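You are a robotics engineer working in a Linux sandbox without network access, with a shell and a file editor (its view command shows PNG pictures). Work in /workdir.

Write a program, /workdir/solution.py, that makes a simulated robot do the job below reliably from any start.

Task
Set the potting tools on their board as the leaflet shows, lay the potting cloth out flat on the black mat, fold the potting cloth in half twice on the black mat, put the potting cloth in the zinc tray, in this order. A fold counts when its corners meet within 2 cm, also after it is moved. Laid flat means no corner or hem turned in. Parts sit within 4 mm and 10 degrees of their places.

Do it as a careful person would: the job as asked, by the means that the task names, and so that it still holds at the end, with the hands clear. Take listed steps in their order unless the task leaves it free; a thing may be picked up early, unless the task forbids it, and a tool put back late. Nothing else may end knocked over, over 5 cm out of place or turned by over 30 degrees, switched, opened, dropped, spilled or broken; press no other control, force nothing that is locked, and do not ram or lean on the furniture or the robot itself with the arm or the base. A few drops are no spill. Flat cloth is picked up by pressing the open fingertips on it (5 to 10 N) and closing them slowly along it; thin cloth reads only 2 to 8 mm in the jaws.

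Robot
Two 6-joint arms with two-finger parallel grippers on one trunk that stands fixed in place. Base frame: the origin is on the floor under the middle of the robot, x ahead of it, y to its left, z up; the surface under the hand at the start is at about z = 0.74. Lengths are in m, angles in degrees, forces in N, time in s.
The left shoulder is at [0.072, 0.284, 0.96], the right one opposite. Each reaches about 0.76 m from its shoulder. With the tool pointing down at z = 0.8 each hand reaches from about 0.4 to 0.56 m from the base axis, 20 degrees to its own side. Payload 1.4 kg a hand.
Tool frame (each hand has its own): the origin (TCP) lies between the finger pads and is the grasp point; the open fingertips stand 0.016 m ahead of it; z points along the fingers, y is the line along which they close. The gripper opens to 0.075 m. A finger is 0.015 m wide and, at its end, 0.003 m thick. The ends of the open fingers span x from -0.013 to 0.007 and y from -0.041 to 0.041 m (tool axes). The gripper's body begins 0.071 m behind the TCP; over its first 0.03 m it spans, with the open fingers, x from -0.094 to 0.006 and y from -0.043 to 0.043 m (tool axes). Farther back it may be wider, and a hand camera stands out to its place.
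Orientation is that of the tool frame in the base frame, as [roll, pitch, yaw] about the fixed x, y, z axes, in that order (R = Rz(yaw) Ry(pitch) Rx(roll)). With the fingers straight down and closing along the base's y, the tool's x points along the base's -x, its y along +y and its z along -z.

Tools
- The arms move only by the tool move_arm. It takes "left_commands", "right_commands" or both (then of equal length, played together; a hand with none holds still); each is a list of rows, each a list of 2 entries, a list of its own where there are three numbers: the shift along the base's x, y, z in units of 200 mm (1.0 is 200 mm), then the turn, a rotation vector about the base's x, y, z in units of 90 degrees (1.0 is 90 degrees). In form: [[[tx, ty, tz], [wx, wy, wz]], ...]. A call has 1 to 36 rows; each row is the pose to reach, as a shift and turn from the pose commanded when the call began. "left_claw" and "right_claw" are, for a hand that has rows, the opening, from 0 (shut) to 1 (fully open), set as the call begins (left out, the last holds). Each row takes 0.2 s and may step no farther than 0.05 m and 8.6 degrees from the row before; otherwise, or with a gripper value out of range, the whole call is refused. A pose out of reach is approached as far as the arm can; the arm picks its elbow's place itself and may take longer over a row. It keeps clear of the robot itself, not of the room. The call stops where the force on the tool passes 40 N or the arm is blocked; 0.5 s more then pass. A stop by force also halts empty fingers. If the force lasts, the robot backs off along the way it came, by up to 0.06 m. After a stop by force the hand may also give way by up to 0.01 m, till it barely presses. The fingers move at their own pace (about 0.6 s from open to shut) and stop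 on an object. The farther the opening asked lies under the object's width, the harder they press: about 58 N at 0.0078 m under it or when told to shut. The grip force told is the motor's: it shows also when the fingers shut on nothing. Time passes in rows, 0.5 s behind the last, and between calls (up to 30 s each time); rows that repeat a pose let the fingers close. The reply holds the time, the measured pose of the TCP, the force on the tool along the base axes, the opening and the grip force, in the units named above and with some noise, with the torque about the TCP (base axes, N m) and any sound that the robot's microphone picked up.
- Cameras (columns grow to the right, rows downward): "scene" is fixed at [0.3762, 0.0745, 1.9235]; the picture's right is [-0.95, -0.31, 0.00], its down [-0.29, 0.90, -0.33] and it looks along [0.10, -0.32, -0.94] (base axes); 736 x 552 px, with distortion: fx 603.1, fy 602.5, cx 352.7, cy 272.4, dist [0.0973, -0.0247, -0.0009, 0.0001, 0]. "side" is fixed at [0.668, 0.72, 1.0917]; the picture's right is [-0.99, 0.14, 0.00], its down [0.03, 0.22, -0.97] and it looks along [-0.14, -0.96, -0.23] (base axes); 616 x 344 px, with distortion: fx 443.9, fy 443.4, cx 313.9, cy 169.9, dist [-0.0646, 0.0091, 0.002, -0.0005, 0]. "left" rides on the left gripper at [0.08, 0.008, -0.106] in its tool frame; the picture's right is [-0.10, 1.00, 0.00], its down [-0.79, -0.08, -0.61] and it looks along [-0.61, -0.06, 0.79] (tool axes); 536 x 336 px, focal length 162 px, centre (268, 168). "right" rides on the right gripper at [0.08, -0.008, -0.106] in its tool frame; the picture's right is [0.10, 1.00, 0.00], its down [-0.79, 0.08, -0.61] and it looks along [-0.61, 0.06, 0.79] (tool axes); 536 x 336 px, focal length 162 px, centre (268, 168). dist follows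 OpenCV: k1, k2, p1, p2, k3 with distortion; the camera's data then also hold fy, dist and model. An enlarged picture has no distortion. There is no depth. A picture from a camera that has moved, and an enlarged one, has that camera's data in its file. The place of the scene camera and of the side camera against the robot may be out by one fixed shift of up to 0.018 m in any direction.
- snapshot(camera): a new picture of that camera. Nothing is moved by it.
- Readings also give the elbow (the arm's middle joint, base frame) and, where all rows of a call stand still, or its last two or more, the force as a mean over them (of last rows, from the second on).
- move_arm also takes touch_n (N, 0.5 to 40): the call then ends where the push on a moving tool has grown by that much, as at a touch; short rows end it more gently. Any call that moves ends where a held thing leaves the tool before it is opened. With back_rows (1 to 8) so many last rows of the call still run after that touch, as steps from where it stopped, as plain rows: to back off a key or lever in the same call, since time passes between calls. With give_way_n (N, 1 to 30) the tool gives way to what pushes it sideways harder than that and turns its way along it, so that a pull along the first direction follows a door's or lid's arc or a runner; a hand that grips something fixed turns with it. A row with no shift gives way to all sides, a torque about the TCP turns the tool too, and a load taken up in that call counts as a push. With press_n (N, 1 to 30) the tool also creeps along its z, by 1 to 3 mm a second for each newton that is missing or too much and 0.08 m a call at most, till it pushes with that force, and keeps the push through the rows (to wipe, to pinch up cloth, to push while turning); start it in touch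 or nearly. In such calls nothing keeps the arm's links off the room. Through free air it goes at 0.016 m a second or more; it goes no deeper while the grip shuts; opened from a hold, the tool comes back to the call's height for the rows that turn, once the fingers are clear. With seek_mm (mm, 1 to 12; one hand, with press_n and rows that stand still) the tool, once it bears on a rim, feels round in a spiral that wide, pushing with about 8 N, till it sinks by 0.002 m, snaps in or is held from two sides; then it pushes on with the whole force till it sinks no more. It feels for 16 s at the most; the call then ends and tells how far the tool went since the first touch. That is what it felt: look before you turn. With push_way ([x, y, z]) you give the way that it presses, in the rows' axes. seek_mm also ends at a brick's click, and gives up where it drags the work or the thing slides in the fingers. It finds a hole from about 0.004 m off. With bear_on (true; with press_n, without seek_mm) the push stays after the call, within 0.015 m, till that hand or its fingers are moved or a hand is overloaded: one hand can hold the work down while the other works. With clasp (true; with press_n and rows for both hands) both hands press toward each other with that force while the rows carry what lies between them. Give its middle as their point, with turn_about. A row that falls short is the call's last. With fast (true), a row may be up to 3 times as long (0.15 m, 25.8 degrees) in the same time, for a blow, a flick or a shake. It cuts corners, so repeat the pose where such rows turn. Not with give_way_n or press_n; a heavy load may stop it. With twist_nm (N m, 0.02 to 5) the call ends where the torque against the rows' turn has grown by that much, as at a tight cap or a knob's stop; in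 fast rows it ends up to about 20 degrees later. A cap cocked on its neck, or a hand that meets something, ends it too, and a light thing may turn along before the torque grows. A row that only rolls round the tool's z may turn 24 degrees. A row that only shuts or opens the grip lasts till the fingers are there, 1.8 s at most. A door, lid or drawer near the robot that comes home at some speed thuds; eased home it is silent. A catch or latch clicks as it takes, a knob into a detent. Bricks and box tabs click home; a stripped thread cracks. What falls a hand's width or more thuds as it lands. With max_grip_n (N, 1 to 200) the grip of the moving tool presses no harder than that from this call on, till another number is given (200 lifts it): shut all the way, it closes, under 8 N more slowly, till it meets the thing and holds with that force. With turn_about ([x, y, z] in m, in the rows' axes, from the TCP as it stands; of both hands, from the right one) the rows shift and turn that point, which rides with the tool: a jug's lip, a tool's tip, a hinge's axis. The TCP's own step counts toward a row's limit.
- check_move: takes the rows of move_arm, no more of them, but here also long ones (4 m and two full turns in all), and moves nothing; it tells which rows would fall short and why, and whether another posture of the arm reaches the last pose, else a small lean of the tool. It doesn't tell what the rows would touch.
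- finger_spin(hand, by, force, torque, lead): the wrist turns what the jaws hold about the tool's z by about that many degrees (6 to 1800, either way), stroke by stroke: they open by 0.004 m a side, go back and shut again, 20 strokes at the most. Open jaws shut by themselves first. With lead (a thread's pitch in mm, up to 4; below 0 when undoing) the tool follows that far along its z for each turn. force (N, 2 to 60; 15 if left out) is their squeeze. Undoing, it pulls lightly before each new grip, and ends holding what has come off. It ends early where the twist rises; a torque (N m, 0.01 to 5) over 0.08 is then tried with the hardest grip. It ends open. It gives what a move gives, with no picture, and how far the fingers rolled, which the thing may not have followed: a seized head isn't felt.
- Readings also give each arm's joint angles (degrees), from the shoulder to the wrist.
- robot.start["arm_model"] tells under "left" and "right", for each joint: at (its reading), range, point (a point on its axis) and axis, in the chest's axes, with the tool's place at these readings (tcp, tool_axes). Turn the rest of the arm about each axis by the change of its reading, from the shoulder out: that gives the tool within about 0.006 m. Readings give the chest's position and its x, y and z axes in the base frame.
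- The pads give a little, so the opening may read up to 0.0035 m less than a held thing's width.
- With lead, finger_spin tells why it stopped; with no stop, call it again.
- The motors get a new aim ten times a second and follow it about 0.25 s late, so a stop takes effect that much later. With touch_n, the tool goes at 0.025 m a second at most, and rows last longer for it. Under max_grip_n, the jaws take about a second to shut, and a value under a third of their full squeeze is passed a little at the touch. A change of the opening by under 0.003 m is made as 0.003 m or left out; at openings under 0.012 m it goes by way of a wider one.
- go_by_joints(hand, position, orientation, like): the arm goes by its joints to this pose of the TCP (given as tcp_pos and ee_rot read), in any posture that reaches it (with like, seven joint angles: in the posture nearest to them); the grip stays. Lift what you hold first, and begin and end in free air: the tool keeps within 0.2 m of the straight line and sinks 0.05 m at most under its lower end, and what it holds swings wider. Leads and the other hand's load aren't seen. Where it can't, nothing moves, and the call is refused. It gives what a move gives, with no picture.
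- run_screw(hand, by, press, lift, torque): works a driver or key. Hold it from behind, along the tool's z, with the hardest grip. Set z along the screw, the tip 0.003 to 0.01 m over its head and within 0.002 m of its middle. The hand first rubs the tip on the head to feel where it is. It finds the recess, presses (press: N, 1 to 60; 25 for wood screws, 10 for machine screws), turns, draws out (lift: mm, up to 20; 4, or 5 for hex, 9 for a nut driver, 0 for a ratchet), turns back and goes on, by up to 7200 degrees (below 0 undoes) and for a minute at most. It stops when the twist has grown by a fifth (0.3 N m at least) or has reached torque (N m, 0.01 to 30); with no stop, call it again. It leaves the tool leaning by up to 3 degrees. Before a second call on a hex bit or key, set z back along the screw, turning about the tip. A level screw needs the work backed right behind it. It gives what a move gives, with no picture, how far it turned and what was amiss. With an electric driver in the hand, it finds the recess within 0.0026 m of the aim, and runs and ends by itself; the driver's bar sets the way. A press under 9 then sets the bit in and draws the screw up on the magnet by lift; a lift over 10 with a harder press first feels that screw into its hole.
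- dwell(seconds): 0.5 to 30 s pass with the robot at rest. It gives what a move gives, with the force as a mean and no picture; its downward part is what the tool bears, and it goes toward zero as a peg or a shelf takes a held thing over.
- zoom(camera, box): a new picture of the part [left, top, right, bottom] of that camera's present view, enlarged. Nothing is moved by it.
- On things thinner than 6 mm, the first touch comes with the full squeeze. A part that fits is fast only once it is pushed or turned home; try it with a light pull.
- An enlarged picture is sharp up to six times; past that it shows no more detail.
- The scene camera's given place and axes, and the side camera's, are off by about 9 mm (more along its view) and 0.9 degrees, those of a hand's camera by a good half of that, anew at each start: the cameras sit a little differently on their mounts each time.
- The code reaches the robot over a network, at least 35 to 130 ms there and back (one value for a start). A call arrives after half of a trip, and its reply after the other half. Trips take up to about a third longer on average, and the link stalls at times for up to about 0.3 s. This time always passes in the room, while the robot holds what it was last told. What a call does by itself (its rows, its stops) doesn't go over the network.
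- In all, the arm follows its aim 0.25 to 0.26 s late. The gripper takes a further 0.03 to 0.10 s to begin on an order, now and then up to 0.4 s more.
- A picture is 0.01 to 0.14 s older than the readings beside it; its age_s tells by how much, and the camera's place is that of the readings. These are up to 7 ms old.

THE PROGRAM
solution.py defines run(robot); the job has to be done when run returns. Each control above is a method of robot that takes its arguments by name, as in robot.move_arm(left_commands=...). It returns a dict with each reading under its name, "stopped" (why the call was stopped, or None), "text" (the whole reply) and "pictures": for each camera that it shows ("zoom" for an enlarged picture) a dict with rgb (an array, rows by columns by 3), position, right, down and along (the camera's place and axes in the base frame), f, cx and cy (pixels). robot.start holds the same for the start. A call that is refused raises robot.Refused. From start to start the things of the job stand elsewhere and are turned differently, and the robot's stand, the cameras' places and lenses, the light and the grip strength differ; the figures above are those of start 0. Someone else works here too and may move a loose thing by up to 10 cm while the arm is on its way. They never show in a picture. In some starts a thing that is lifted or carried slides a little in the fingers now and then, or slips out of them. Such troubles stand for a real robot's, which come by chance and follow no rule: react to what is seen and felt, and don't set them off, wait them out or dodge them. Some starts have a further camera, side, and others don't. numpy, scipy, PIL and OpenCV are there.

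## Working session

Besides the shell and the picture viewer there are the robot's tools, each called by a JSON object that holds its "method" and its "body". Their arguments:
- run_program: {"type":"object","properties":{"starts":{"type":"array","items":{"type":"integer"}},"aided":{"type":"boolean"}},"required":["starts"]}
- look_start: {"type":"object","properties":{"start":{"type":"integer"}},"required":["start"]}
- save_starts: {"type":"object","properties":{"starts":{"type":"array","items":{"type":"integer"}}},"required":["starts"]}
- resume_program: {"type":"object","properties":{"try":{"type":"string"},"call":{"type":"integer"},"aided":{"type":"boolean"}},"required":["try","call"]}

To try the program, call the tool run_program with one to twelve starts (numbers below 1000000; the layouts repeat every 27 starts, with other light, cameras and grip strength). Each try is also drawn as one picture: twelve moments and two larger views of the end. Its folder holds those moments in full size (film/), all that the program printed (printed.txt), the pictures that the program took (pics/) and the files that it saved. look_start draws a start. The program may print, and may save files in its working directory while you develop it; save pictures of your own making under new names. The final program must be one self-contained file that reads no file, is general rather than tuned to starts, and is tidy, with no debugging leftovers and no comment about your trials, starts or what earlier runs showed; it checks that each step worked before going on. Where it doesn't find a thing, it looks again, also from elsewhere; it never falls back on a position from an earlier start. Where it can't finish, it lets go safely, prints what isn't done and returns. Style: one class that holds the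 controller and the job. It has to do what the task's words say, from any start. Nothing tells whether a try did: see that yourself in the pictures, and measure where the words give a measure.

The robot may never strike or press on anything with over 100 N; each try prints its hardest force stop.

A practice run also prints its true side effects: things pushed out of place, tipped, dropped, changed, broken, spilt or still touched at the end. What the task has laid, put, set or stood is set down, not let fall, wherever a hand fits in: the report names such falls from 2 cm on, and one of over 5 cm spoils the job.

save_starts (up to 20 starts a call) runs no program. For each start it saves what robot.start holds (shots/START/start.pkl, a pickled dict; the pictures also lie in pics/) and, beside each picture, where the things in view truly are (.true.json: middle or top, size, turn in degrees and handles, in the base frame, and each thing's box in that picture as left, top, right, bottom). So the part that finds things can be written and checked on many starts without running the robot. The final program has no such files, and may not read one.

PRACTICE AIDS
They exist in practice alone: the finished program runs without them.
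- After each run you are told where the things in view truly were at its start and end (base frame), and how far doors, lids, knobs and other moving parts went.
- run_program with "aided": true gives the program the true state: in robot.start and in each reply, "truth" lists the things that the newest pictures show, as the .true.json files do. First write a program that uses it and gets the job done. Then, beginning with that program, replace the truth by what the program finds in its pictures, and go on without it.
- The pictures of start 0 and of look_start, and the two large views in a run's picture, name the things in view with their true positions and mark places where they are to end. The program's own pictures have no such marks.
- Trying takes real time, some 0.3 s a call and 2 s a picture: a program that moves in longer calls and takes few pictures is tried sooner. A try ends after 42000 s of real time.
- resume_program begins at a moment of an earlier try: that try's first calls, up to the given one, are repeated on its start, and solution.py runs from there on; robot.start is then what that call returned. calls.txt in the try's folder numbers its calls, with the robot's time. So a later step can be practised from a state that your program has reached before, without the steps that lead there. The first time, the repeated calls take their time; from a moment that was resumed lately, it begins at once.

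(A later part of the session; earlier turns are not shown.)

```bash
cd /workdir && wc -l src/*.py; sed -n 1,215p src/k_items.py
```

```text
   198 src/a_geom.py
   256 src/b_vision.py
   114 src/c_body.py
   100 src/d_space.py
   264 src/e_cloth_vision.py
   341 src/f_items.py
   295 src/g_arms.py
   187 src/h_plan.py
   525 src/k_items.py
   211 src/m_room.py
   533 src/p_cloth.py
   363 src/q_fold.py
    61 src/r_job.py
     5 src/z_run.py
  3453 total

    # ------------------------------------------------------------ finding the potting tools

    def floor_under(self, points):
        inside = [distance_to(solid(T, (*half, 1.0)), points) < 0 for T, half in ((self.board, BOARD_HALF), (self.tray, TRAY_HALF))]
        return np.select(inside, [BOARD_Z, TRAY_Z], MAT_Z - 0.001)

    def hidden_by_items(self, cam, board):
        mask = cam.covered.astype(np.uint8)
        for item in KIT:
            for part in item.parts if item.name in self.poses else ():
                paint_hull(mask, cam, apply(board @ item.seat if item.name in self.seated else self.poses[item.name], part.points))
        return cv2.dilate(mask, np.ones((5, 5), np.uint8))

    def fit_board(self, cam, board, spread=(1e-5, 1e-5, 0.03, 0.01, 0.01, 1e-5), reaches=(6, 3, 2), about=np.eye(4)):
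        """Fits the board's pose to a picture; the spread is of its turn and shift about a place on it."""
        hidden = self.hidden_by_items(cam, board)

        def moved(v):
            return nudged(board @ about, v) @ inverse(about)

        fit = fit_outlines(lambda v: [(cam, moved(v), lambda: board_edges(cam, moved(v)), hidden)], spread, reaches, tolerance=1.3)
        fit.pose = moved(fit.v)
        return fit

    def track_furniture(self, cam, ours=False):
        """Follows the board and the tray in a scene picture; where someone else has put them is their place from then on."""
        before, fit = {"board": self.board, "tray": self.tray}, self.fit_board(cam, self.board)
        if ours or fit.share < 0.75:
            board = find_board(cam, [colour for colour in TAGS if any(name.startswith(colour) for name in self.seated)])[0]
            fit = fit if board is None else max(fit, self.fit_board(cam, board), key=lambda f: f.good * f.share)
        log('   board share %.2f' % fit.share, np.round((fit.pose - self.board)[:2, 3] * 1e3, 1))  # DEV
        self.board = fit.pose
        self.poses.update({item.name: self.board @ item.seat for item in KIT if item.name in self.seated})
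        self.tray = find_tray(cam, self.tray)[0]
        if norm(self.tray - before["tray"]) > 0.003: log('   tray moved', np.round((self.tray - before["tray"])[:2, 3] * 1e3, 1))  # DEV
        for name, T in before.items():
            shift = (getattr(self, name) - T)[:3, 3]
            self.homes[name] = shifted(self.homes.get(name, T), shift * (norm(shift) > 0.035 and not ours))
        self.choose_parking()

    def map_ground(self, cam):
        """Maps how far each place round the mat lies from anything but bare mat or table, and boxes the heaped cloth."""
        grid = box_grid(self.mat[:2, 3], (0.6, 0.6), 0.01, MAT_Z)
        pixels = project(cam, grid).reshape(121, 121, 2)
        on_mat = (distance_to(solid(self.mat, (*MAT_HALF + 0.01, 1.0)), grid) < 0).reshape(121, 121)
        bare = np.maximum(sample(likeness(cam, "mat+zinc"), pixels) * on_mat, sample(likeness(cam, "table"), pixels)) > 0.4
        free = [distance_to(s, grid + 0.008 * UP) > 0.004 for parts in self.item_solids().values() for s in parts]
        free += [self.floor_under(grid) < MAT_Z, apply(inverse(self.table_frame()), grid)[:, 0] < 0.27]
        bare = ndimage.binary_closing(bare) & np.all(free, 0).reshape(121, 121)
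        self.ground = NS(origin=grid[0, :2], room=ndimage.distance_transform_edt(bare) * 0.01)
        view, self.heap = self.look_at_cloth(), []
        if view is not None:
            middle, size, angle = cv2.minAreaRect(view.outline.astype(np.float32))
            self.heap = [solid(flat_pose(*middle, MAT_Z, math.radians(angle)), (*np.maximum(np.array(size) / 2 - inset, 0), height), 0.04)
                         for inset, height in ((0.04, 0.04), (0.07, 0.075))]

    def search_area(self, middle, camera):
        """An enlarged picture round a place, without the look-alikes on leaflet and tags, and the places in it."""
        places = box_grid(middle, (0.2, 0.2), 0.004)
        places[:, 2] = self.floor_under(places)
        cam = self.zoom_on(camera, box_corners([*middle, TABLE_Z + 0.06], [0.21, 0.21, 0.06]))
        mask, leaflet = cam.covered.astype(np.uint8), self.furniture()["leaflet"][0]
        paint_hull(mask, cam, apply(leaflet.T, box_corners([0, 0, 0], leaflet.half * [0.3, 0.9, 0.8])))
        for y in TAGS.values():
            paint_hull(mask, cam, apply(self.board, box_corners([TAG_X, y, 0], [*TAG_HALF + 0.002, 0])))
        rim = np.min([distance_to(s, places) for s in self.furniture()["tray"]], 0)
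        return cover(cam, mask), places[(np.abs(apply(inverse(self.table_frame()), places)[:, 0] - 0.1) < 0.35) & (rim > 0.013)]

    def locate(self, item, areas, camera="scene"):
        """Seeks an item where it last was, else all over the table; areas holds the pictures taken so far."""
        def area(middle):
            key = tuple(middle[:2].round(3))
            areas[key] = areas.get(key) or self.search_area(middle[:2], camera)
            return areas[key]

        seen = item.name in self.poses and stands(self.poses[item.name])
        known = self.poses.pop(item.name, pose(self.first_seen.get("squeeze bottle", self.tray)[:3, :3], self.tray[:3, 3]))
        first = {TRAY_Z: self.tray, BOARD_Z: self.board}.get(float(self.floor_under(known[:3, 3])), known)[:3, 3]
        best = seek_item(area(first)[0], item, box_grid(known[:2, 3], (0.008, 0.008), 0.004, known[2, 3] - item.rest), known) if seen else None
        if best and (best.quality < .6 or norm((best.pose - known)[:3, 3]) > .004): log('   stay', item.name, '%.2f' % best.quality, np.round((best.pose - known)[:3, 3] * 1e3), round(math.degrees(wrap(heading(best.pose[:, 0]) - heading(known[:, 0])))), dev_miss(self, item, best.pose))  # DEV
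        if best is None or best.quality < (0.3 if item.name in self.seated else 1.0 if item.name in self.handled else 0.47):
            tiles = apply(self.table_frame(), box_grid((0.1, 0), (0.15, 0.72), 0.33))
            pixels, size = self.pixels_of(camera, tiles)
            tiles = tiles[(np.abs(pixels / size - 0.5) < 0.65).all(1)]
            taken = [s for name, parts in self.item_solids().items() for s in parts if name in areas["found"] | self.seated]
            taken += [solid(P, (0, 0, 1), 0.02) for name, P in self.decoys if name == item.name]
            for middle in [first, *sorted(tiles, key=lambda p: norm(p - known[:3, 3]))]:
                cam, places = area(middle)
                places = places[np.min([distance_to(s, places) for s in taken] + [np.ones(len(places))], 0) > 0.006]
                best = better(best, seek_item(cam, item, places, known))
                if item.upright and item.name in self.handled:
                    best = better(best, seek_item(cam, item, places, known, toppled=True))
                log('   seek', item.name, best and '%.2f %s' % (best.quality, stands(best.pose)), dev_miss(self, item, best and best.pose)); dev_area(self, cam, item, places, best)  # DEV
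                if best and best.quality > 0.56:
                    break
            if best is None or best.quality < 0.42:
                self.decoys = [d for d in self.decoys if d[0] != item.name]
                return
        if item.upright and stands(best.pose) and item.name in self.first_seen:
            best.pose = flat_pose(*best.pose[:3, 3], heading(known[:, 0]))
        self.poses[item.name] = best.pose
        self.first_seen.setdefault(item.name, best.pose)
        areas["found"].add(item.name)

    def look_around(self, item):
        """Seeks an item that the scene camera does not show with the cameras of the hands."""
        for hand in self.lookouts():
            self.locate(item, {"found": set(self.poses)}, hand)
            if item.name in self.poses:
                break
        self.park()

    def review(self, items=KIT):
        """Looks over the whole table: board, tray, free ground, and which items are in their seats."""
        self.park()
        cam = self.picture("scene")
        self.track_furniture(cam)
        areas = {"found": set()}
        for item in sorted(items, key=lambda item: {"grey": 0, "pale": 2}.get(item.parts[0].colour, 1)):
            if item.name not in self.poses or shown(cam, apply(self.poses[item.name], item.parts[0].points)) > 0.7:
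                self.locate(item, areas)
            shift, twist = pose_change(self.board @ item.seat, self.poses.get(item.name, self.tray))
            if norm(shift) < (0.01 if item.name in self.seated else 0.003) and norm(twist) < 0.14 and item.name not in self.rolls:
                self.seated.add(item.name)
                self.poses[item.name] = self.board @ item.seat
            else:
                self.seated.discard(item.name)
        self.map_ground(cam)

    def look_at_item(self, hand, item, P):
        """An item's pose as a hand's camera sees it near where it is expected, or None; and the picture."""
        for reach, least in ((0.005, 0.34), (0.014, 0.24)):
            cam = self.zoom_on(hand, apply(P, item.bulk)[:, None] + box_corners([0, 0, 0], 3 * reach + 0.003))
            fit = spot_item(cam, item, P, [0.004, 0.004, 0.002 if item.upright and stands(P) else 9 * reach, reach, reach, 0.002])
            log('   look', hand, '%.2f %.2f' % (fit.quality, fit.share), np.round((fit.pose - P)[:3, 3] * 1e3, 1), dev_miss(self, item, fit.pose)); dev_pic(self, 'look', cam, item, fit.pose)  # DEV
            if fit.quality > (0.45 if item.parts[0].colour == "pale" else least):
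                return nudged(P, fit.v * [0, 0, 1, 1, 1, 1]), cam
        return None, cam

    def check_roll(self, hand, item, P, cam):
        """Notes by how many eighths the tool in a picture lies rolled over; in doubt the hand looks from both sides as well."""
        if item.upright or not item.blade.parts or item.name not in self.handled:
            return self.rolls.pop(item.name, None)
        scores, here = roll_scores(cam, item, P), self.where(hand)
        if self.rolls.pop(item.name, None) is not None or scores[1:7].max() > 0.97 * scores[0]:
            views = np.array([P @ rolled(angle) @ inverse(P) @ here for angle in (0.55, -0.55)])
            for T in views[self.pose_quality(hand, views, item.opening)[1] > 0.01]:
                self.follow({hand: [T]}, 0.03, still=3)
                seen, cam = self.look_at_item(hand, item, P)
                scores += 0.0 if seen is None else roll_scores(cam, item, seen)
                self.follow({hand: [here]}, 0.03, still=0)
            if scores.max() > 1.18 * scores[0]:
                self.rolls[item.name] = item.eighths[scores.argmax()]
            log('   roll', self.rolls.get(item.name), np.round(scores * 100), dev_miss(self, item, P))  # DEV
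        return None

    def look_in_hand(self, hand, item, grasp):
        """The tool's pose in the frame of the item that it holds, which may have slid in the fingers."""
        T = self.where(hand)
        P, closing = T @ inverse(grasp), unit(T[:3, 1] * [1, 1, 0])
        cam = develop(self.zoom_on(hand, apply(P, item.bulk)[:, None] + box_corners([0, 0, 0], 0.014)), self.gains[hand])
        axes = np.array([np.cross(closing, UP), closing, UP]).T
        near, far = (spot_item(cam, squashed(item, grasp[:3, 1], self.gap(hand)), P, [0.005, tilt, 0.008, slide, 0.0007, drop], axes)
                     for tilt, slide, drop in ((0.07, 0.003, 0.005), (0.25, 0.009, 0.009)))
        fit = far if far.quality > near.quality + 0.08 else near
        if fit is far: log('   wider %.2f %.2f' % (near.quality, far.quality))  # DEV
        log('   in hand %.2f %.2f' % (fit.quality, fit.share), np.round(pose_change(P, fit.pose) @ axes * [[1e3], [57.3]], 1).tolist(), dev_miss(self, item, fit.pose)); dev_pic(self, 'held', cam, item, fit.pose)  # DEV
        self.poses[item.name] = fit.pose if fit.quality > 0.36 else P
        return inverse(self.poses[item.name]) @ T

    def look_at_seat(self, hand, item):
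        """The pose of an item's seat as a hand's camera sees it, or None if the board is not where it was."""
        cam = self.picture(hand)
        fit = self.fit_board(cam, self.board, [0.008, 0.008, 0.015, 0.005, 0.005, 0.003], (10, 6, 3, 2), item.seat)
        log('   seat %.2f %d' % (fit.share, fit.good), np.round(fit.v * np.repeat([57.3, 1e3], 3), 1), 'sd', np.round(np.sqrt(np.diag(fit.covariance))[3:] * 1e3, 1)); dev_pic(self, 'board', cam, item, fit.pose)  # DEV
        return fit.pose @ item.seat if fit.share > 0.45 else None

    def check_seat(self, hand, item):
        """Counts an item as seated if a hand's camera shows it in its seat."""
        seat = self.look_at_seat(hand, item)
        if seat is None:
            return
        cam = self.zoom_on(hand, apply(seat, item.bulk)[:, None] + box_corners([0, 0, 0], 0.015))
        fit = spot_item(cam, item, seat, [0.02, 0.02, 0.002 if item.upright else 0.03, 0.004, 0.004, 0.0015])
        miss = pose_change(seat, fit.pose)
        log('   sits %.2f %.2f' % (fit.quality, fit.share), np.round(miss @ seat[:3, :3] * [[1e3], [57.3]], 1).tolist(), dev_seat(self, item)); dev_pic(self, 'sits', cam, item, fit.pose)  # DEV
        if item.upright and fit.quality > 0.36:
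            self.handled.discard(item.name)
        if fit.quality < 0.36 or norm(miss[0, :2]) > (0.0048 if item.upright else 0.0038) or miss[0, 2] > 0.004 or norm(miss[1]) > 0.12:
            return
        self.check_roll(hand, item, fit.pose, cam)
        if item.name not in self.rolls:
            self.seated.add(item.name)

    # ------------------------------------------------------------ planning a tool's way

    def eased(self, hand, T, most=0.42):
        """Tool poses that lean outward, about the TCP, as little as brings them well within reach."""
        out = T[:, :3, 3] - SHOULDER[hand]
        axes = np.cross(out, UP) / np.linalg.norm(out[:, :2], axis=1, keepdims=True)
        options = np.tile(T, (5, 1, 1, 1))
        for option, lean in zip(options, np.linspace(0, most, 5)):
            option[:, :3, :3] = Rotation.from_rotvec(lean * axes).as_matrix() @ T[:, :3, :3]
        ease = np.minimum(self.angles_for(hand, options)[1], 0.2) - 0.02 * np.arange(5)[:, None]
        return options[ease.argmax(0), np.arange(len(T))]

    def hover_over(self, hand, T):
        """Where a hand waits before it goes down to tool poses."""
        return self.eased(hand, (pose(p=0.05 * UP) @ T @ STAND_OFF).reshape(-1, 4, 4)).reshape(T.shape)

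    def access_cost(self, hand, item, places, grasps):
        """What it costs a hand to come to an item and to leave it, for item poses that stand on one level."""
        T, floor = places @ grasps, self.floor_under(places[0, :3, 3])
        lifted = self.eased(hand, pose(p=0.04 * UP) @ T, item.sway)
```

```bash
cd /workdir && sed -n 330,525p src/k_items.py; ls runs/089_start168 | grep -i "spool\|_held\|_sits" | head -30; grep -n "def dev_pic" -A10 exp/ilib.py
```

```text
        """Opens the hand and draws it back from a tool pose; how the item lies is no longer known."""
        P = self.poses[item.name]
        self.poses[item.name] = flat_pose(*P[:2, 3], float(self.floor_under(P[:3, 3])) + item.rest, heading(P[:, 0]))
        if not item.upright:
            self.rolls[item.name] = 0
        self.work_jaws([hand], item.opening)
        self.follow({hand: [T @ STAND_OFF, self.hover_over(hand, T)]}, 0.03, still=0)

    def feel_floor(self, hand, item, T):
        """Touches the ground beside a flat item; gives the tool pose put right in height, or None if a finger stands on something."""
        P = self.poses[item.name]
        clear = item.rest - item.depth if self.floor_under(P[:3, 3]) < P[2, 3] - 0.006 else 0.0005
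        for depth in (clear + 0.007, clear + 0.014):
            self.follow({hand: [shifted(T, -depth * UP)]}, 0.006, free=False)
            sunk = T[2, 3] - self.where(hand)[2, 3]
            if sunk < depth - 0.003:
                break
        log('   floor %.1f of %.1f' % (sunk * 1e3, depth * 1e3), self.reading[hand + '_ft_force'])  # DEV
        return shifted(T, (clear - sunk) * UP) if sunk > clear - 0.008 else None

    def approach_item(self, item, move):
        """Looks at an item from close by; gives the tool pose that grips it, or None."""
        hand, tilt = move.hand, inverse(self.poses[item.name]) @ move.start
        T = move.start @ move.grasp
        self.travel(hand, self.hover_over(hand, T), item.opening, still=0)
        for count in range(3):
            self.follow({hand: [T @ STAND_OFF]}, 0.03, still=3)
            P, cam = self.look_at_item(hand, item, self.poses[item.name])
            if P is None:
                self.decoys.append((item.name, self.poses.pop(item.name)))
                break
            change, self.poses[item.name] = pose_change(self.poses[item.name], P), P
            steady = norm(change[0]) < 0.012 and norm(change[1]) < 0.1
            if not steady and self.access_cost(hand, item, (P @ tilt)[None], move.grasp[None])[0] > 50:
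                break
            T = P @ tilt @ move.grasp
            if steady or count == 2:
                self.check_roll(hand, item, P, cam)
                return T
        self.follow({hand: [self.hover_over(hand, T)]}, 0.03, still=0)
        return None

    def straddle(self, hand, item, goal):
        """Brings the open fingers to rest on either side of an item, rather too deep than too high; tells whether they got there."""
        if self.follow({hand: [goal]}, 0.01):
            return False
        self.settle(hand, goal, 0.002 if item.upright else 0.0012, 2)
        for depth in (0.001, 0.004):
            if not item.upright and self.where(hand)[2, 3] > goal[2, 3] + 0.002:
                log('   too high', np.round(pose_change(goal, self.where(hand))[0] * 1e3, 1), np.round(self.band[hand] / FRICTION_BAND, 1).tolist())  # DEV
                self.follow({hand: [shifted(goal, -depth * UP)]}, 0.003, free=False)
        return norm(pose_change(goal, self.where(hand))[0]) < (0.017 if item.upright else 0.025)

    def pick_item(self, item, move):
        """Grips an item; gives the tool's pose in the item's frame, or None."""
        hand, T = move.hand, self.approach_item(item, move)
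        if T is None:
            return None
        self.handled.add(item.name)
        self.delivered.discard(item.name)
        near = T @ pose(p=-(0.035 if item.upright else 0.02) * UP)
        stopped = self.follow({hand: [near]}, 0.02)
        self.settle(hand, near, 0.0015, 2)
        goal = None if stopped else T if item.upright else self.feel_floor(hand, item, T)
        if goal is not None and self.straddle(hand, item, goal):
            reached = self.where(hand)
            self.work_jaws([hand], 0, 2, max_grip_n=item.force)
            log('   grip', hand, self.gap(hand), np.round(pose_change(goal, reached) @ T[:3, :3] * [[1e3], [57.3]], 1).tolist())  # DEV
            if self.holds(hand, item):
                return move.grasp @ pose(p=(inverse(goal) @ reached)[:3, 3] * [1, 0, 1])
        self.lose_item(hand, item, T)
        return None

    def lower_item(self, hand, item, T):
        """Lowers the held item until it rests; tells whether it came down as far as this tool pose."""
        above = shifted(T, (0.018 if item.upright else 0.012) * UP)
        self.follow({hand: [above]}, 0.015)
        if self.holds(hand, item):
            self.settle(hand, above, 0.0012, 5)
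        if self.holds(hand, item):
            self.follow({hand: [shifted(T, -0.005 * UP)]}, 0.007, free=False, still=2)
        log('   down', np.round(pose_change(T, self.where(hand)) * [[1e3], [57.3]], 1).tolist(), self.reading[hand + '_ft_force'])  # DEV
        left = self.where(hand)[:3, 3] - T[:3, 3]
        if item.upright:
            return left[2] + 0.5 * max(norm(left[:2]) - 0.002, 0) < 0.0055
        return left[2] < 0.007 and norm(left[:2]) < (0.004 if left[2] < 0.0025 else 0.0025)

    def deliver(self, item, move, grasp):
        """Carries the held item where the move takes it and sets it down; gives the move made, or None if the item is lost on the way."""
        hand, ways = move.hand, [(move.way[:1], 0.015, 1), (move.way[1:], 0.04, 4)]
        for attempt in range(9):
            for way, step, still in ways:
                if self.holds(hand, item):
                    self.follow({hand: way}, step, still=still)
            if not self.holds(hand, item):
                break
            grasp, target = self.look_in_hand(hand, item, grasp), move.target
            seat = self.look_at_seat(hand, item) if move.final else self.board @ item.seat
            if seat is not None or attempt == 8:
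                target = target if seat is None else seat @ inverse(self.board @ item.seat) @ target
                if (self.lower_item(hand, item, target @ grasp) or not move.final or attempt == 8) and self.holds(hand, item):
                    self.release(hand, item, target, target @ grasp, move.final)
                    return move
            ways = [([shifted(target @ grasp, 0.025 * UP)], 0.015, 3)]
            if seat is None or attempt % 3 == 2:
                self.poses[item.name] = self.where(hand) @ inverse(grasp)
                self.track_furniture(self.picture("scene"))
                move = self.plan_move(item, hand, grasp) or NS(**{**vars(move), "way": move.way[-1:]})
                ways.append((move.way, 0.03, 4))
        log('   LOST', self.gap(hand))  # DEV
        self.poses[item.name] = self.where(hand) @ inverse(grasp)
        self.lose_item(hand, item, self.where(hand))
        return None

    def release(self, hand, item, target, T, final):
        """Lets the item slide home between the loosened fingers, then opens them and draws them back."""
        if self.rolls.get(item.name):
            T = shifted(T, 0.009 * UP - 0.008 * np.sign(T[2, 1]) * unit(T[:3, 1] * [1, 1, 0]))
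            self.follow({hand: [T]}, 0.005, claws={hand: 0.045}, free=False)
        else:
            for gap in (item.width + 0.001, item.opening)[item.upright:]:
                self.work_jaws([hand], gap)
        self.poses[item.name] = flat_pose(*target[:3, 3], heading(target[:, 0])) if stands(target) else target
        self.follow({hand: [T @ pose(p=-0.02 * UP)]}, 0.01, still=0)
        self.follow({hand: [T @ STAND_OFF]}, 0.025, still=3 * final)
        if final:
            self.delivered.add(item.name)
            self.check_seat(hand, item)
        elif item.name in self.rolls:
            self.rolls[item.name] = 0
        self.follow({hand: [self.hover_over(hand, T)]}, 0.03, still=0)

    def inspect_seat(self, item):
        """Looks from close by whether an item that the scene camera does not show in its seat is there."""
        seat, elsewhere = self.board @ item.seat, self.poses.pop(item.name, None)
        options = {h: self.best_tilts(h, item, seat, item.grasps, 90) for h in HANDS}
        hand = min(HANDS, key=lambda h: options[h][0].min())
        T, self.poses[item.name] = (options[hand][1] @ item.grasps)[options[hand][0].argmin()], seat
        self.travel(hand, self.hover_over(hand, T), item.opening, still=0)
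        self.follow({hand: [T @ STAND_OFF]}, 0.03, still=3)
        self.check_seat(hand, item)
        self.follow({hand: [self.hover_over(hand, T)]}, 0.03, still=0)
        log('   INSPECTED', item.name, item.name in self.seated)  # DEV
        if item.name in self.seated:
            self.inspected.add(item.name)
        elif elsewhere is None:
            del self.poses[item.name]
        else:
            self.poses[item.name] = elsewhere

    def choose_hold(self, item, relay_cost):
        """An item as it is held for its next move, and that move or None."""
        for held in [item] + [NS(**{**vars(item), **hold}) for hold in item.other_holds]:
            move = self.plan_move(held, relay_cost=relay_cost)
            if move:
                return held, move
        return item, None

    def bring_item(self, item, tried):
        """Brings an item into its seat, by way of places on the table where no one grasp serves from end to end."""
        for relays in range(6 * (item.name in self.poses)):
            held, move = self.choose_hold(item, 2.0 + 2 * relays)
            log('MOVE', item.name, move and dev_move(move), 't %.0f' % self.reading['clock'], '' if held is item else held.grasps[3][0, 3])  # DEV
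            if move is None:
                if tried:
                    self.draw_near(item)
                break
            self.park([OTHER[move.hand]])
            roll, grasp = self.rolls.get(item.name), self.pick_item(held, move)
            if grasp is not None and (roll or item.name in self.rolls):
                self.poses[item.name] = self.where(move.hand) @ inverse(grasp)
                move = self.plan_move(held, move.hand, grasp) or move
            move = None if grasp is None else self.deliver(held, move, grasp)
            if move is None or move.final or not stands(move.start):
                break
        log('=====', item.name, item.name in self.seated, dev_seat(self, item))  # DEV

    def at_seat(self, item):
        return item.name in self.poses and norm((self.poses[item.name] - self.board @ item.seat)[:3, 3]) < 0.01

    def set_tools(self):
        """Seats the items in the order of the leaflet's steps; tells whether the last look finds all of them at their seats."""
        tries = {item.name: 0 for item in KIT}
        while True:
            self.review([item for item in KIT if tries[item.name] < 7 and item.name not in self.inspected])
            waiting = [item for item in KIT if item.name not in self.seated and tries[item.name] < 7]
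            if not waiting:
                return all(map(self.at_seat, KIT))
            item = min(waiting, key=lambda item: (item.step + 2 * max(tries[item.name] - 4, 0), tries[item.name]))
            tries[item.name] += 1
            if item.name in self.delivered and not self.at_seat(item):
                self.inspect_seat(item)
            if item.name not in self.poses and tries[item.name] % 3 == 0:
                self.look_around(item)
            if item.name not in self.seated:
                self.bring_item(item, tries[item.name] > 1)
16:def dev_pic(j,kind,cam,it,P):
17-    if not getattr(j,'keep',0): return
18-    d=slim(cam);d['rgb']=cv2.imencode('.png',cam.rgb)[1];d['covered']=np.packbits(cam.covered)
19-    pickle.dump(dict(kind=kind,cam=d,item=it.name,P=P,truth=dict(j.robot.truth),board=j.board,poses=dict(j.poses),gains=j.gains,tools={h:j.where(h) for h in HANDS}),open('p_%03d_%s.pkl'%(len(PICS),kind),'wb'));PICS.append(kind)
20-def dev_area(j,cam,it,places,best):
21-    if it.name in j.handled and best: k=getattr(j,'keep',0);j.keep=1;dev_pic(j,'area',cam,it,best.pose);j.keep=k
```

```bash
cd /workdir && cat > t150.py <<'E'
import glob,re,numpy as np,collections
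S=collections.defaultdict(list);H=collections.defaultdict(list);Y=collections.defaultdict(list)
for d in sorted(glob.glob('runs/08[5-9]_*')+glob.glob('runs/078*')):
    it=None;seated=set()
    for l in open(d+'/dev.txt'):
        m=re.match(r'MOVE (\w+ \w+)',l)
        if m: it=m[1]
        m=re.match(r'\s+sits (\S+) (\S+) .*TRUE \[(.*?)\]',l)
        if m:
            t=np.array(m[3].split(),float);S[it].append((float(m[1]),np.linalg.norm(t[:2])<4.5 and t[2]<3,d[-8:]))
        m=re.match(r'\s+in hand (\S+)',l)
        if m: H[it].append(float(m[1]))
        m=re.match(r'\s+stay (\w+ \w+) (\S+)',l)
        if m and m[1] in seated: Y[m[1]].append((float(m[2]),d[-3:]))
        m=re.match(r'===== (\w+ \w+) True',l)
        if m: seated.add(m[1])
        if 'INSPECTED' in l: print(d,l.strip())
for k in S:
    print(k,'sits ok',sorted(q for q,o,_ in S[k] if o)[:12],'bad',[(q,d) for q,o,d in S[k] if not o])
    print('    in hand',sorted(H[k])[:14]);print('    stay',sorted(set(Y[k]))[:10])
E
python3 t150.py; grep -n "def spot_item" -A32 src/f_items.py; grep -n '"twine spool"' -A6 src/f_items.py
```

```text
runs/089_start141 INSPECTED purple dibber False
runs/089_start141 INSPECTED purple dibber False
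runs/089_start141 INSPECTED purple dibber False
runs/089_start141 INSPECTED purple dibber False
runs/089_start141 INSPECTED yellow rake False
runs/089_start143 INSPECTED white fork True
runs/089_start168 INSPECTED twine spool True
air blower sits ok [0.74, 0.79, 0.8, 0.81, 0.81, 0.81, 0.82, 0.82, 0.82, 0.82, 0.82, 0.82] bad []
    in hand [0.45, 0.5, 0.53, 0.53, 0.54, 0.54, 0.54, 0.57, 0.57, 0.57, 0.59, 0.6, 0.61, 0.61]
    stay [(0.56, 't81'), (0.58, 't81'), (0.59, 't81'), (0.6, 't81')]
squeeze bottle sits ok [0.47, 0.66, 0.67, 0.67, 0.68, 0.71, 0.72, 0.74, 0.74, 0.75, 0.75, 0.75] bad [(0.22, '_start87')]
    in hand [0.3, 0.32, 0.33, 0.34, 0.34, 0.39, 0.41, 0.41, 0.42, 0.43, 0.43, 0.43, 0.46, 0.47]
    stay [(0.3, 't87'), (0.84, 't87')]
twine spool sits ok [0.65, 0.69, 0.71, 0.72, 0.72, 0.72, 0.73, 0.74, 0.74, 0.74, 0.74, 0.75] bad [(0.47, '_start87'), (0.45, 'start168')]
    in hand [0.27, 0.28, 0.33, 0.34, 0.36, 0.36, 0.43, 0.5, 0.55, 0.56, 0.56, 0.59, 0.59, 0.63]
    stay [(0.4, '168'), (0.55, '109'), (0.56, '109'), (0.56, '115'), (0.57, '109'), (0.57, '115'), (0.58, '109'), (0.58, '162'), (0.58, 't81'), (0.59, '109')]
powder tub sits ok [0.4, 0.44, 0.46, 0.56, 0.63, 0.64, 0.64, 0.66, 0.68, 0.69, 0.69, 0.7] bad [(0.44, 'start168')]
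    in hand [0.51, 0.53, 0.54, 0.55, 0.56, 0.57, 0.57, 0.57, 0.6, 0.61, 0.62, 0.62, 0.62, 0.62]
    stay []
white fork sits ok [0.65, 0.67, 0.7, 0.74, 0.75, 0.78, 0.78, 0.78, 0.79, 0.81, 0.82, 0.83] bad []
    in hand [0.3, 0.34, 0.38, 0.38, 0.39, 0.39, 0.4, 0.43, 0.47, 0.5, 0.5, 0.5, 0.5, 0.5]
    stay [(0.04, '143'), (0.29, '109'), (0.34, '109'), (0.43, '111'), (0.43, 't63'), (0.44, '115'), (0.44, 't63'), (0.44, 't66'), (0.45, '115'), (0.45, 't55')]
purple dibber sits ok [0.79, 0.82, 0.83, 0.84, 0.84, 0.85, 0.85, 0.86, 0.87, 0.87, 0.87, 0.87] bad [(0.84, '_start63')]
    in hand [0.45, 0.5, 0.51, 0.51, 0.52, 0.52, 0.52, 0.52, 0.53, 0.53, 0.53, 0.55, 0.58, 0.58]
    stay [(0.41, '157'), (0.42, '122'), (0.43, '122'), (0.43, '157'), (0.44, '122'), (0.44, '160'), (0.44, 't79'), (0.45, '122'), (0.45, '157'), (0.45, '160')]
blue brush sits ok [0.66, 0.69, 0.7, 0.71, 0.72, 0.72, 0.73, 0.73, 0.76, 0.76, 0.78, 0.78] bad [(0.52, '_start79'), (0.64, 'start119')]
    in hand [0.46, 0.47, 0.47, 0.48, 0.48, 0.49, 0.51, 0.52, 0.53, 0.55, 0.57, 0.57, 0.58, 0.59]
    stay [(0.49, '109'), (0.51, '109'), (0.52, '150'), (0.52, '152'), (0.53, '157'), (0.53, 't94'), (0.54, '112'), (0.54, '118'), (0.54, '135'), (0.54, '150')]
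yellow rake sits ok [0.8, 0.83, 0.87, 0.89, 0.9, 0.9, 0.91, 0.91, 0.91, 0.92, 0.92, 0.92] bad []
    in hand [0.64, 0.66, 0.69, 0.72, 0.73, 0.74, 0.76, 0.77, 0.78, 0.78, 0.78, 0.79, 0.79, 0.8]
    stay [(0.55, '135'), (0.55, 't57'), (0.57, '109'), (0.58, '109')]
red spade sits ok [0.76, 0.77, 0.78, 0.81, 0.84, 0.84, 0.84, 0.85, 0.88, 0.89, 0.89, 0.9] bad [(0.79, '_start54'), (0.93, '_start57'), (0.93, 'start119')]
    in hand [0.46, 0.48, 0.5, 0.56, 0.56, 0.65, 0.72, 0.72, 0.73, 0.74, 0.75, 0.75, 0.76, 0.77]
    stay [(0.59, 't63'), (0.74, '117'), (0.75, 't54')]
225:def spot_item(cam, item, T, spread, axes=np.eye(3)):
226-    """Seeks and fits an item round a pose; the spread is of its turn and shift along the axes."""
227-    def doubt(poses):
228-        turns = Rotation.from_matrix(poses[:, :3, :3] @ T[:3, :3].T).as_rotvec()
229-        return 0.02 * ((np.hstack([turns @ axes, (poses[:, :3, 3] - T[:3, 3]) @ axes]) / spread) ** 2).sum(1)
230-
231-    spread, steps = np.array(spread), np.repeat([0.09, 0.003], 3)
232-    steps[spread < 0.4 * steps] = 0
233-    found = match_item(cam, item, poses_round(T, axes, 2.7 * spread, steps), steps, axes, doubt)
234-    return max((fit_item(cam, item, T, spread, axes, start) for start in (found, T)), key=lambda f: f.quality - doubt(f.pose[None])[0])
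235-
236-
237-def rolled(angle):
238-    return pose(turn([angle, 0, 0]))
239-
240-
241-def tines_raised(cam, T):
242-    """How much more clearly the rake's tines show as lines that bend up than as lines that bend down; it takes a view from the side."""
243-    eye, poses, scores = apply(inverse(T), cam.T[:3, 3]), poses_round(T, T[:3, :3], [0, 0, 0.02, 0.004, 0, 0], [0, 0, 0.004, 0.001, 0, 0]), []
244-    for ends in (((88, 0, 0), (99, 0, 0)), ((101, 0, 3), (104, 0, 10)), ((101, 0, -3), (104, 0, -10))):
245-        lines = np.vstack([np.linspace(*ends, 6) + [0, y, 0] for y in (-10, 0, 10)]) / 1000
246-        beside = 0.002 * unit(np.cross(np.subtract(*ends), eye - lines.mean(0)))
247-        left, middle, right = (np.log(sample(cam.image, project(cam, placed(poses, lines + s * beside))).mean(2) + 30) for s in (-1, 0, 1))
248-        ridge = np.abs(middle - np.median([left, middle, right], 0))
249-        scores.append((ridge / (ridge + 0.1)).mean(1))
250-    return ((scores[0] + scores[1]).max() - (scores[0] + scores[2]).max()) * (abs(eye[1]) > 0.35 * abs(eye[2]))
251-
252-
253-def roll_scores(cam, item, T):
254-    """How sharply the outline of a tool's blade shows for each of the ways in which the tool may lie."""
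255-    scores = []
256-    for P in (T @ rolled(k * math.pi / 4) for k in item.eighths):
257-        edges, poses = silhouette(cam, P, item.blade, 0.001), poses_round(P, T[:3, :3], [0, 0, 0.02, 0.002, 0, 0], [0, 0, 0.004, 0.001, 0, 0])
121:    upright("twine spool", 3, (0.041, 0.066), [
122-        ("tan", lathed([(45, 19), (50, 19)])), ("tan", lathed([(5, 17.7), (45, 17.7)])), ("tan", lathed([(0, 19), (5, 19)]))],
123-        0.036, 0.036, 16),
124-    upright("powder tub", 3, (-0.043, 0.066), [
125-        ("green", lathed([(36.3, 25), (46, 25), (47, 24)])), ("green+grey", lathed([(0, 23), (2, 23.8), (36.3, 24.2)]))],
126-        0.036, 0.05, 14),
127-    hand_tool("white fork", 4, [shaft(72), flat_head([(72, 7), (107, 7)], 2)], [flat_head([(71, 2), (76, 7), (106, 6.3)], 2)]),
```

```bash
cd /workdir && ls runs/089_start168/pics | grep png | sed 's/_.*//' | sort -n | awk '$1>243 && $1<310' | tr '\n' ' '; python3 - <<'E'
import glob,numpy as np,cv2
from PIL import Image
fs=[f for f in glob.glob('/workdir/runs/089_start168/pics/*.png') if 246<int(f.split('/')[-1].split('_')[0])<308 and 'zoom' in f]
fs.sort(key=lambda f:int(f.split('/')[-1].split('_')[0]))
ims=[]
for f in fs:
    im=np.array(Image.open(f).convert('RGB'));k=320/max(im.shape[:2]);im=cv2.resize(im,None,fx=k,fy=k);c=np.zeros((320,320,3),np.uint8);c[:im.shape[0],:im.shape[1]]=im[:320,:320];cv2.putText(c,f.split('/')[-1][:4],(4,16),0,.55,(255,255,0),1);ims.append(c)
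while len(ims)%4: ims.append(ims[0]*0)
Image.fromarray(np.vstack([np.hstack(ims[i:i+4]) for i in range(0,len(ims),4)])).save('/workdir/tmp/m.png')
E
```

```text
244 245 246 250 262 263 269 270 275 276 281 284 285 292 293 304 305 308 309 
```

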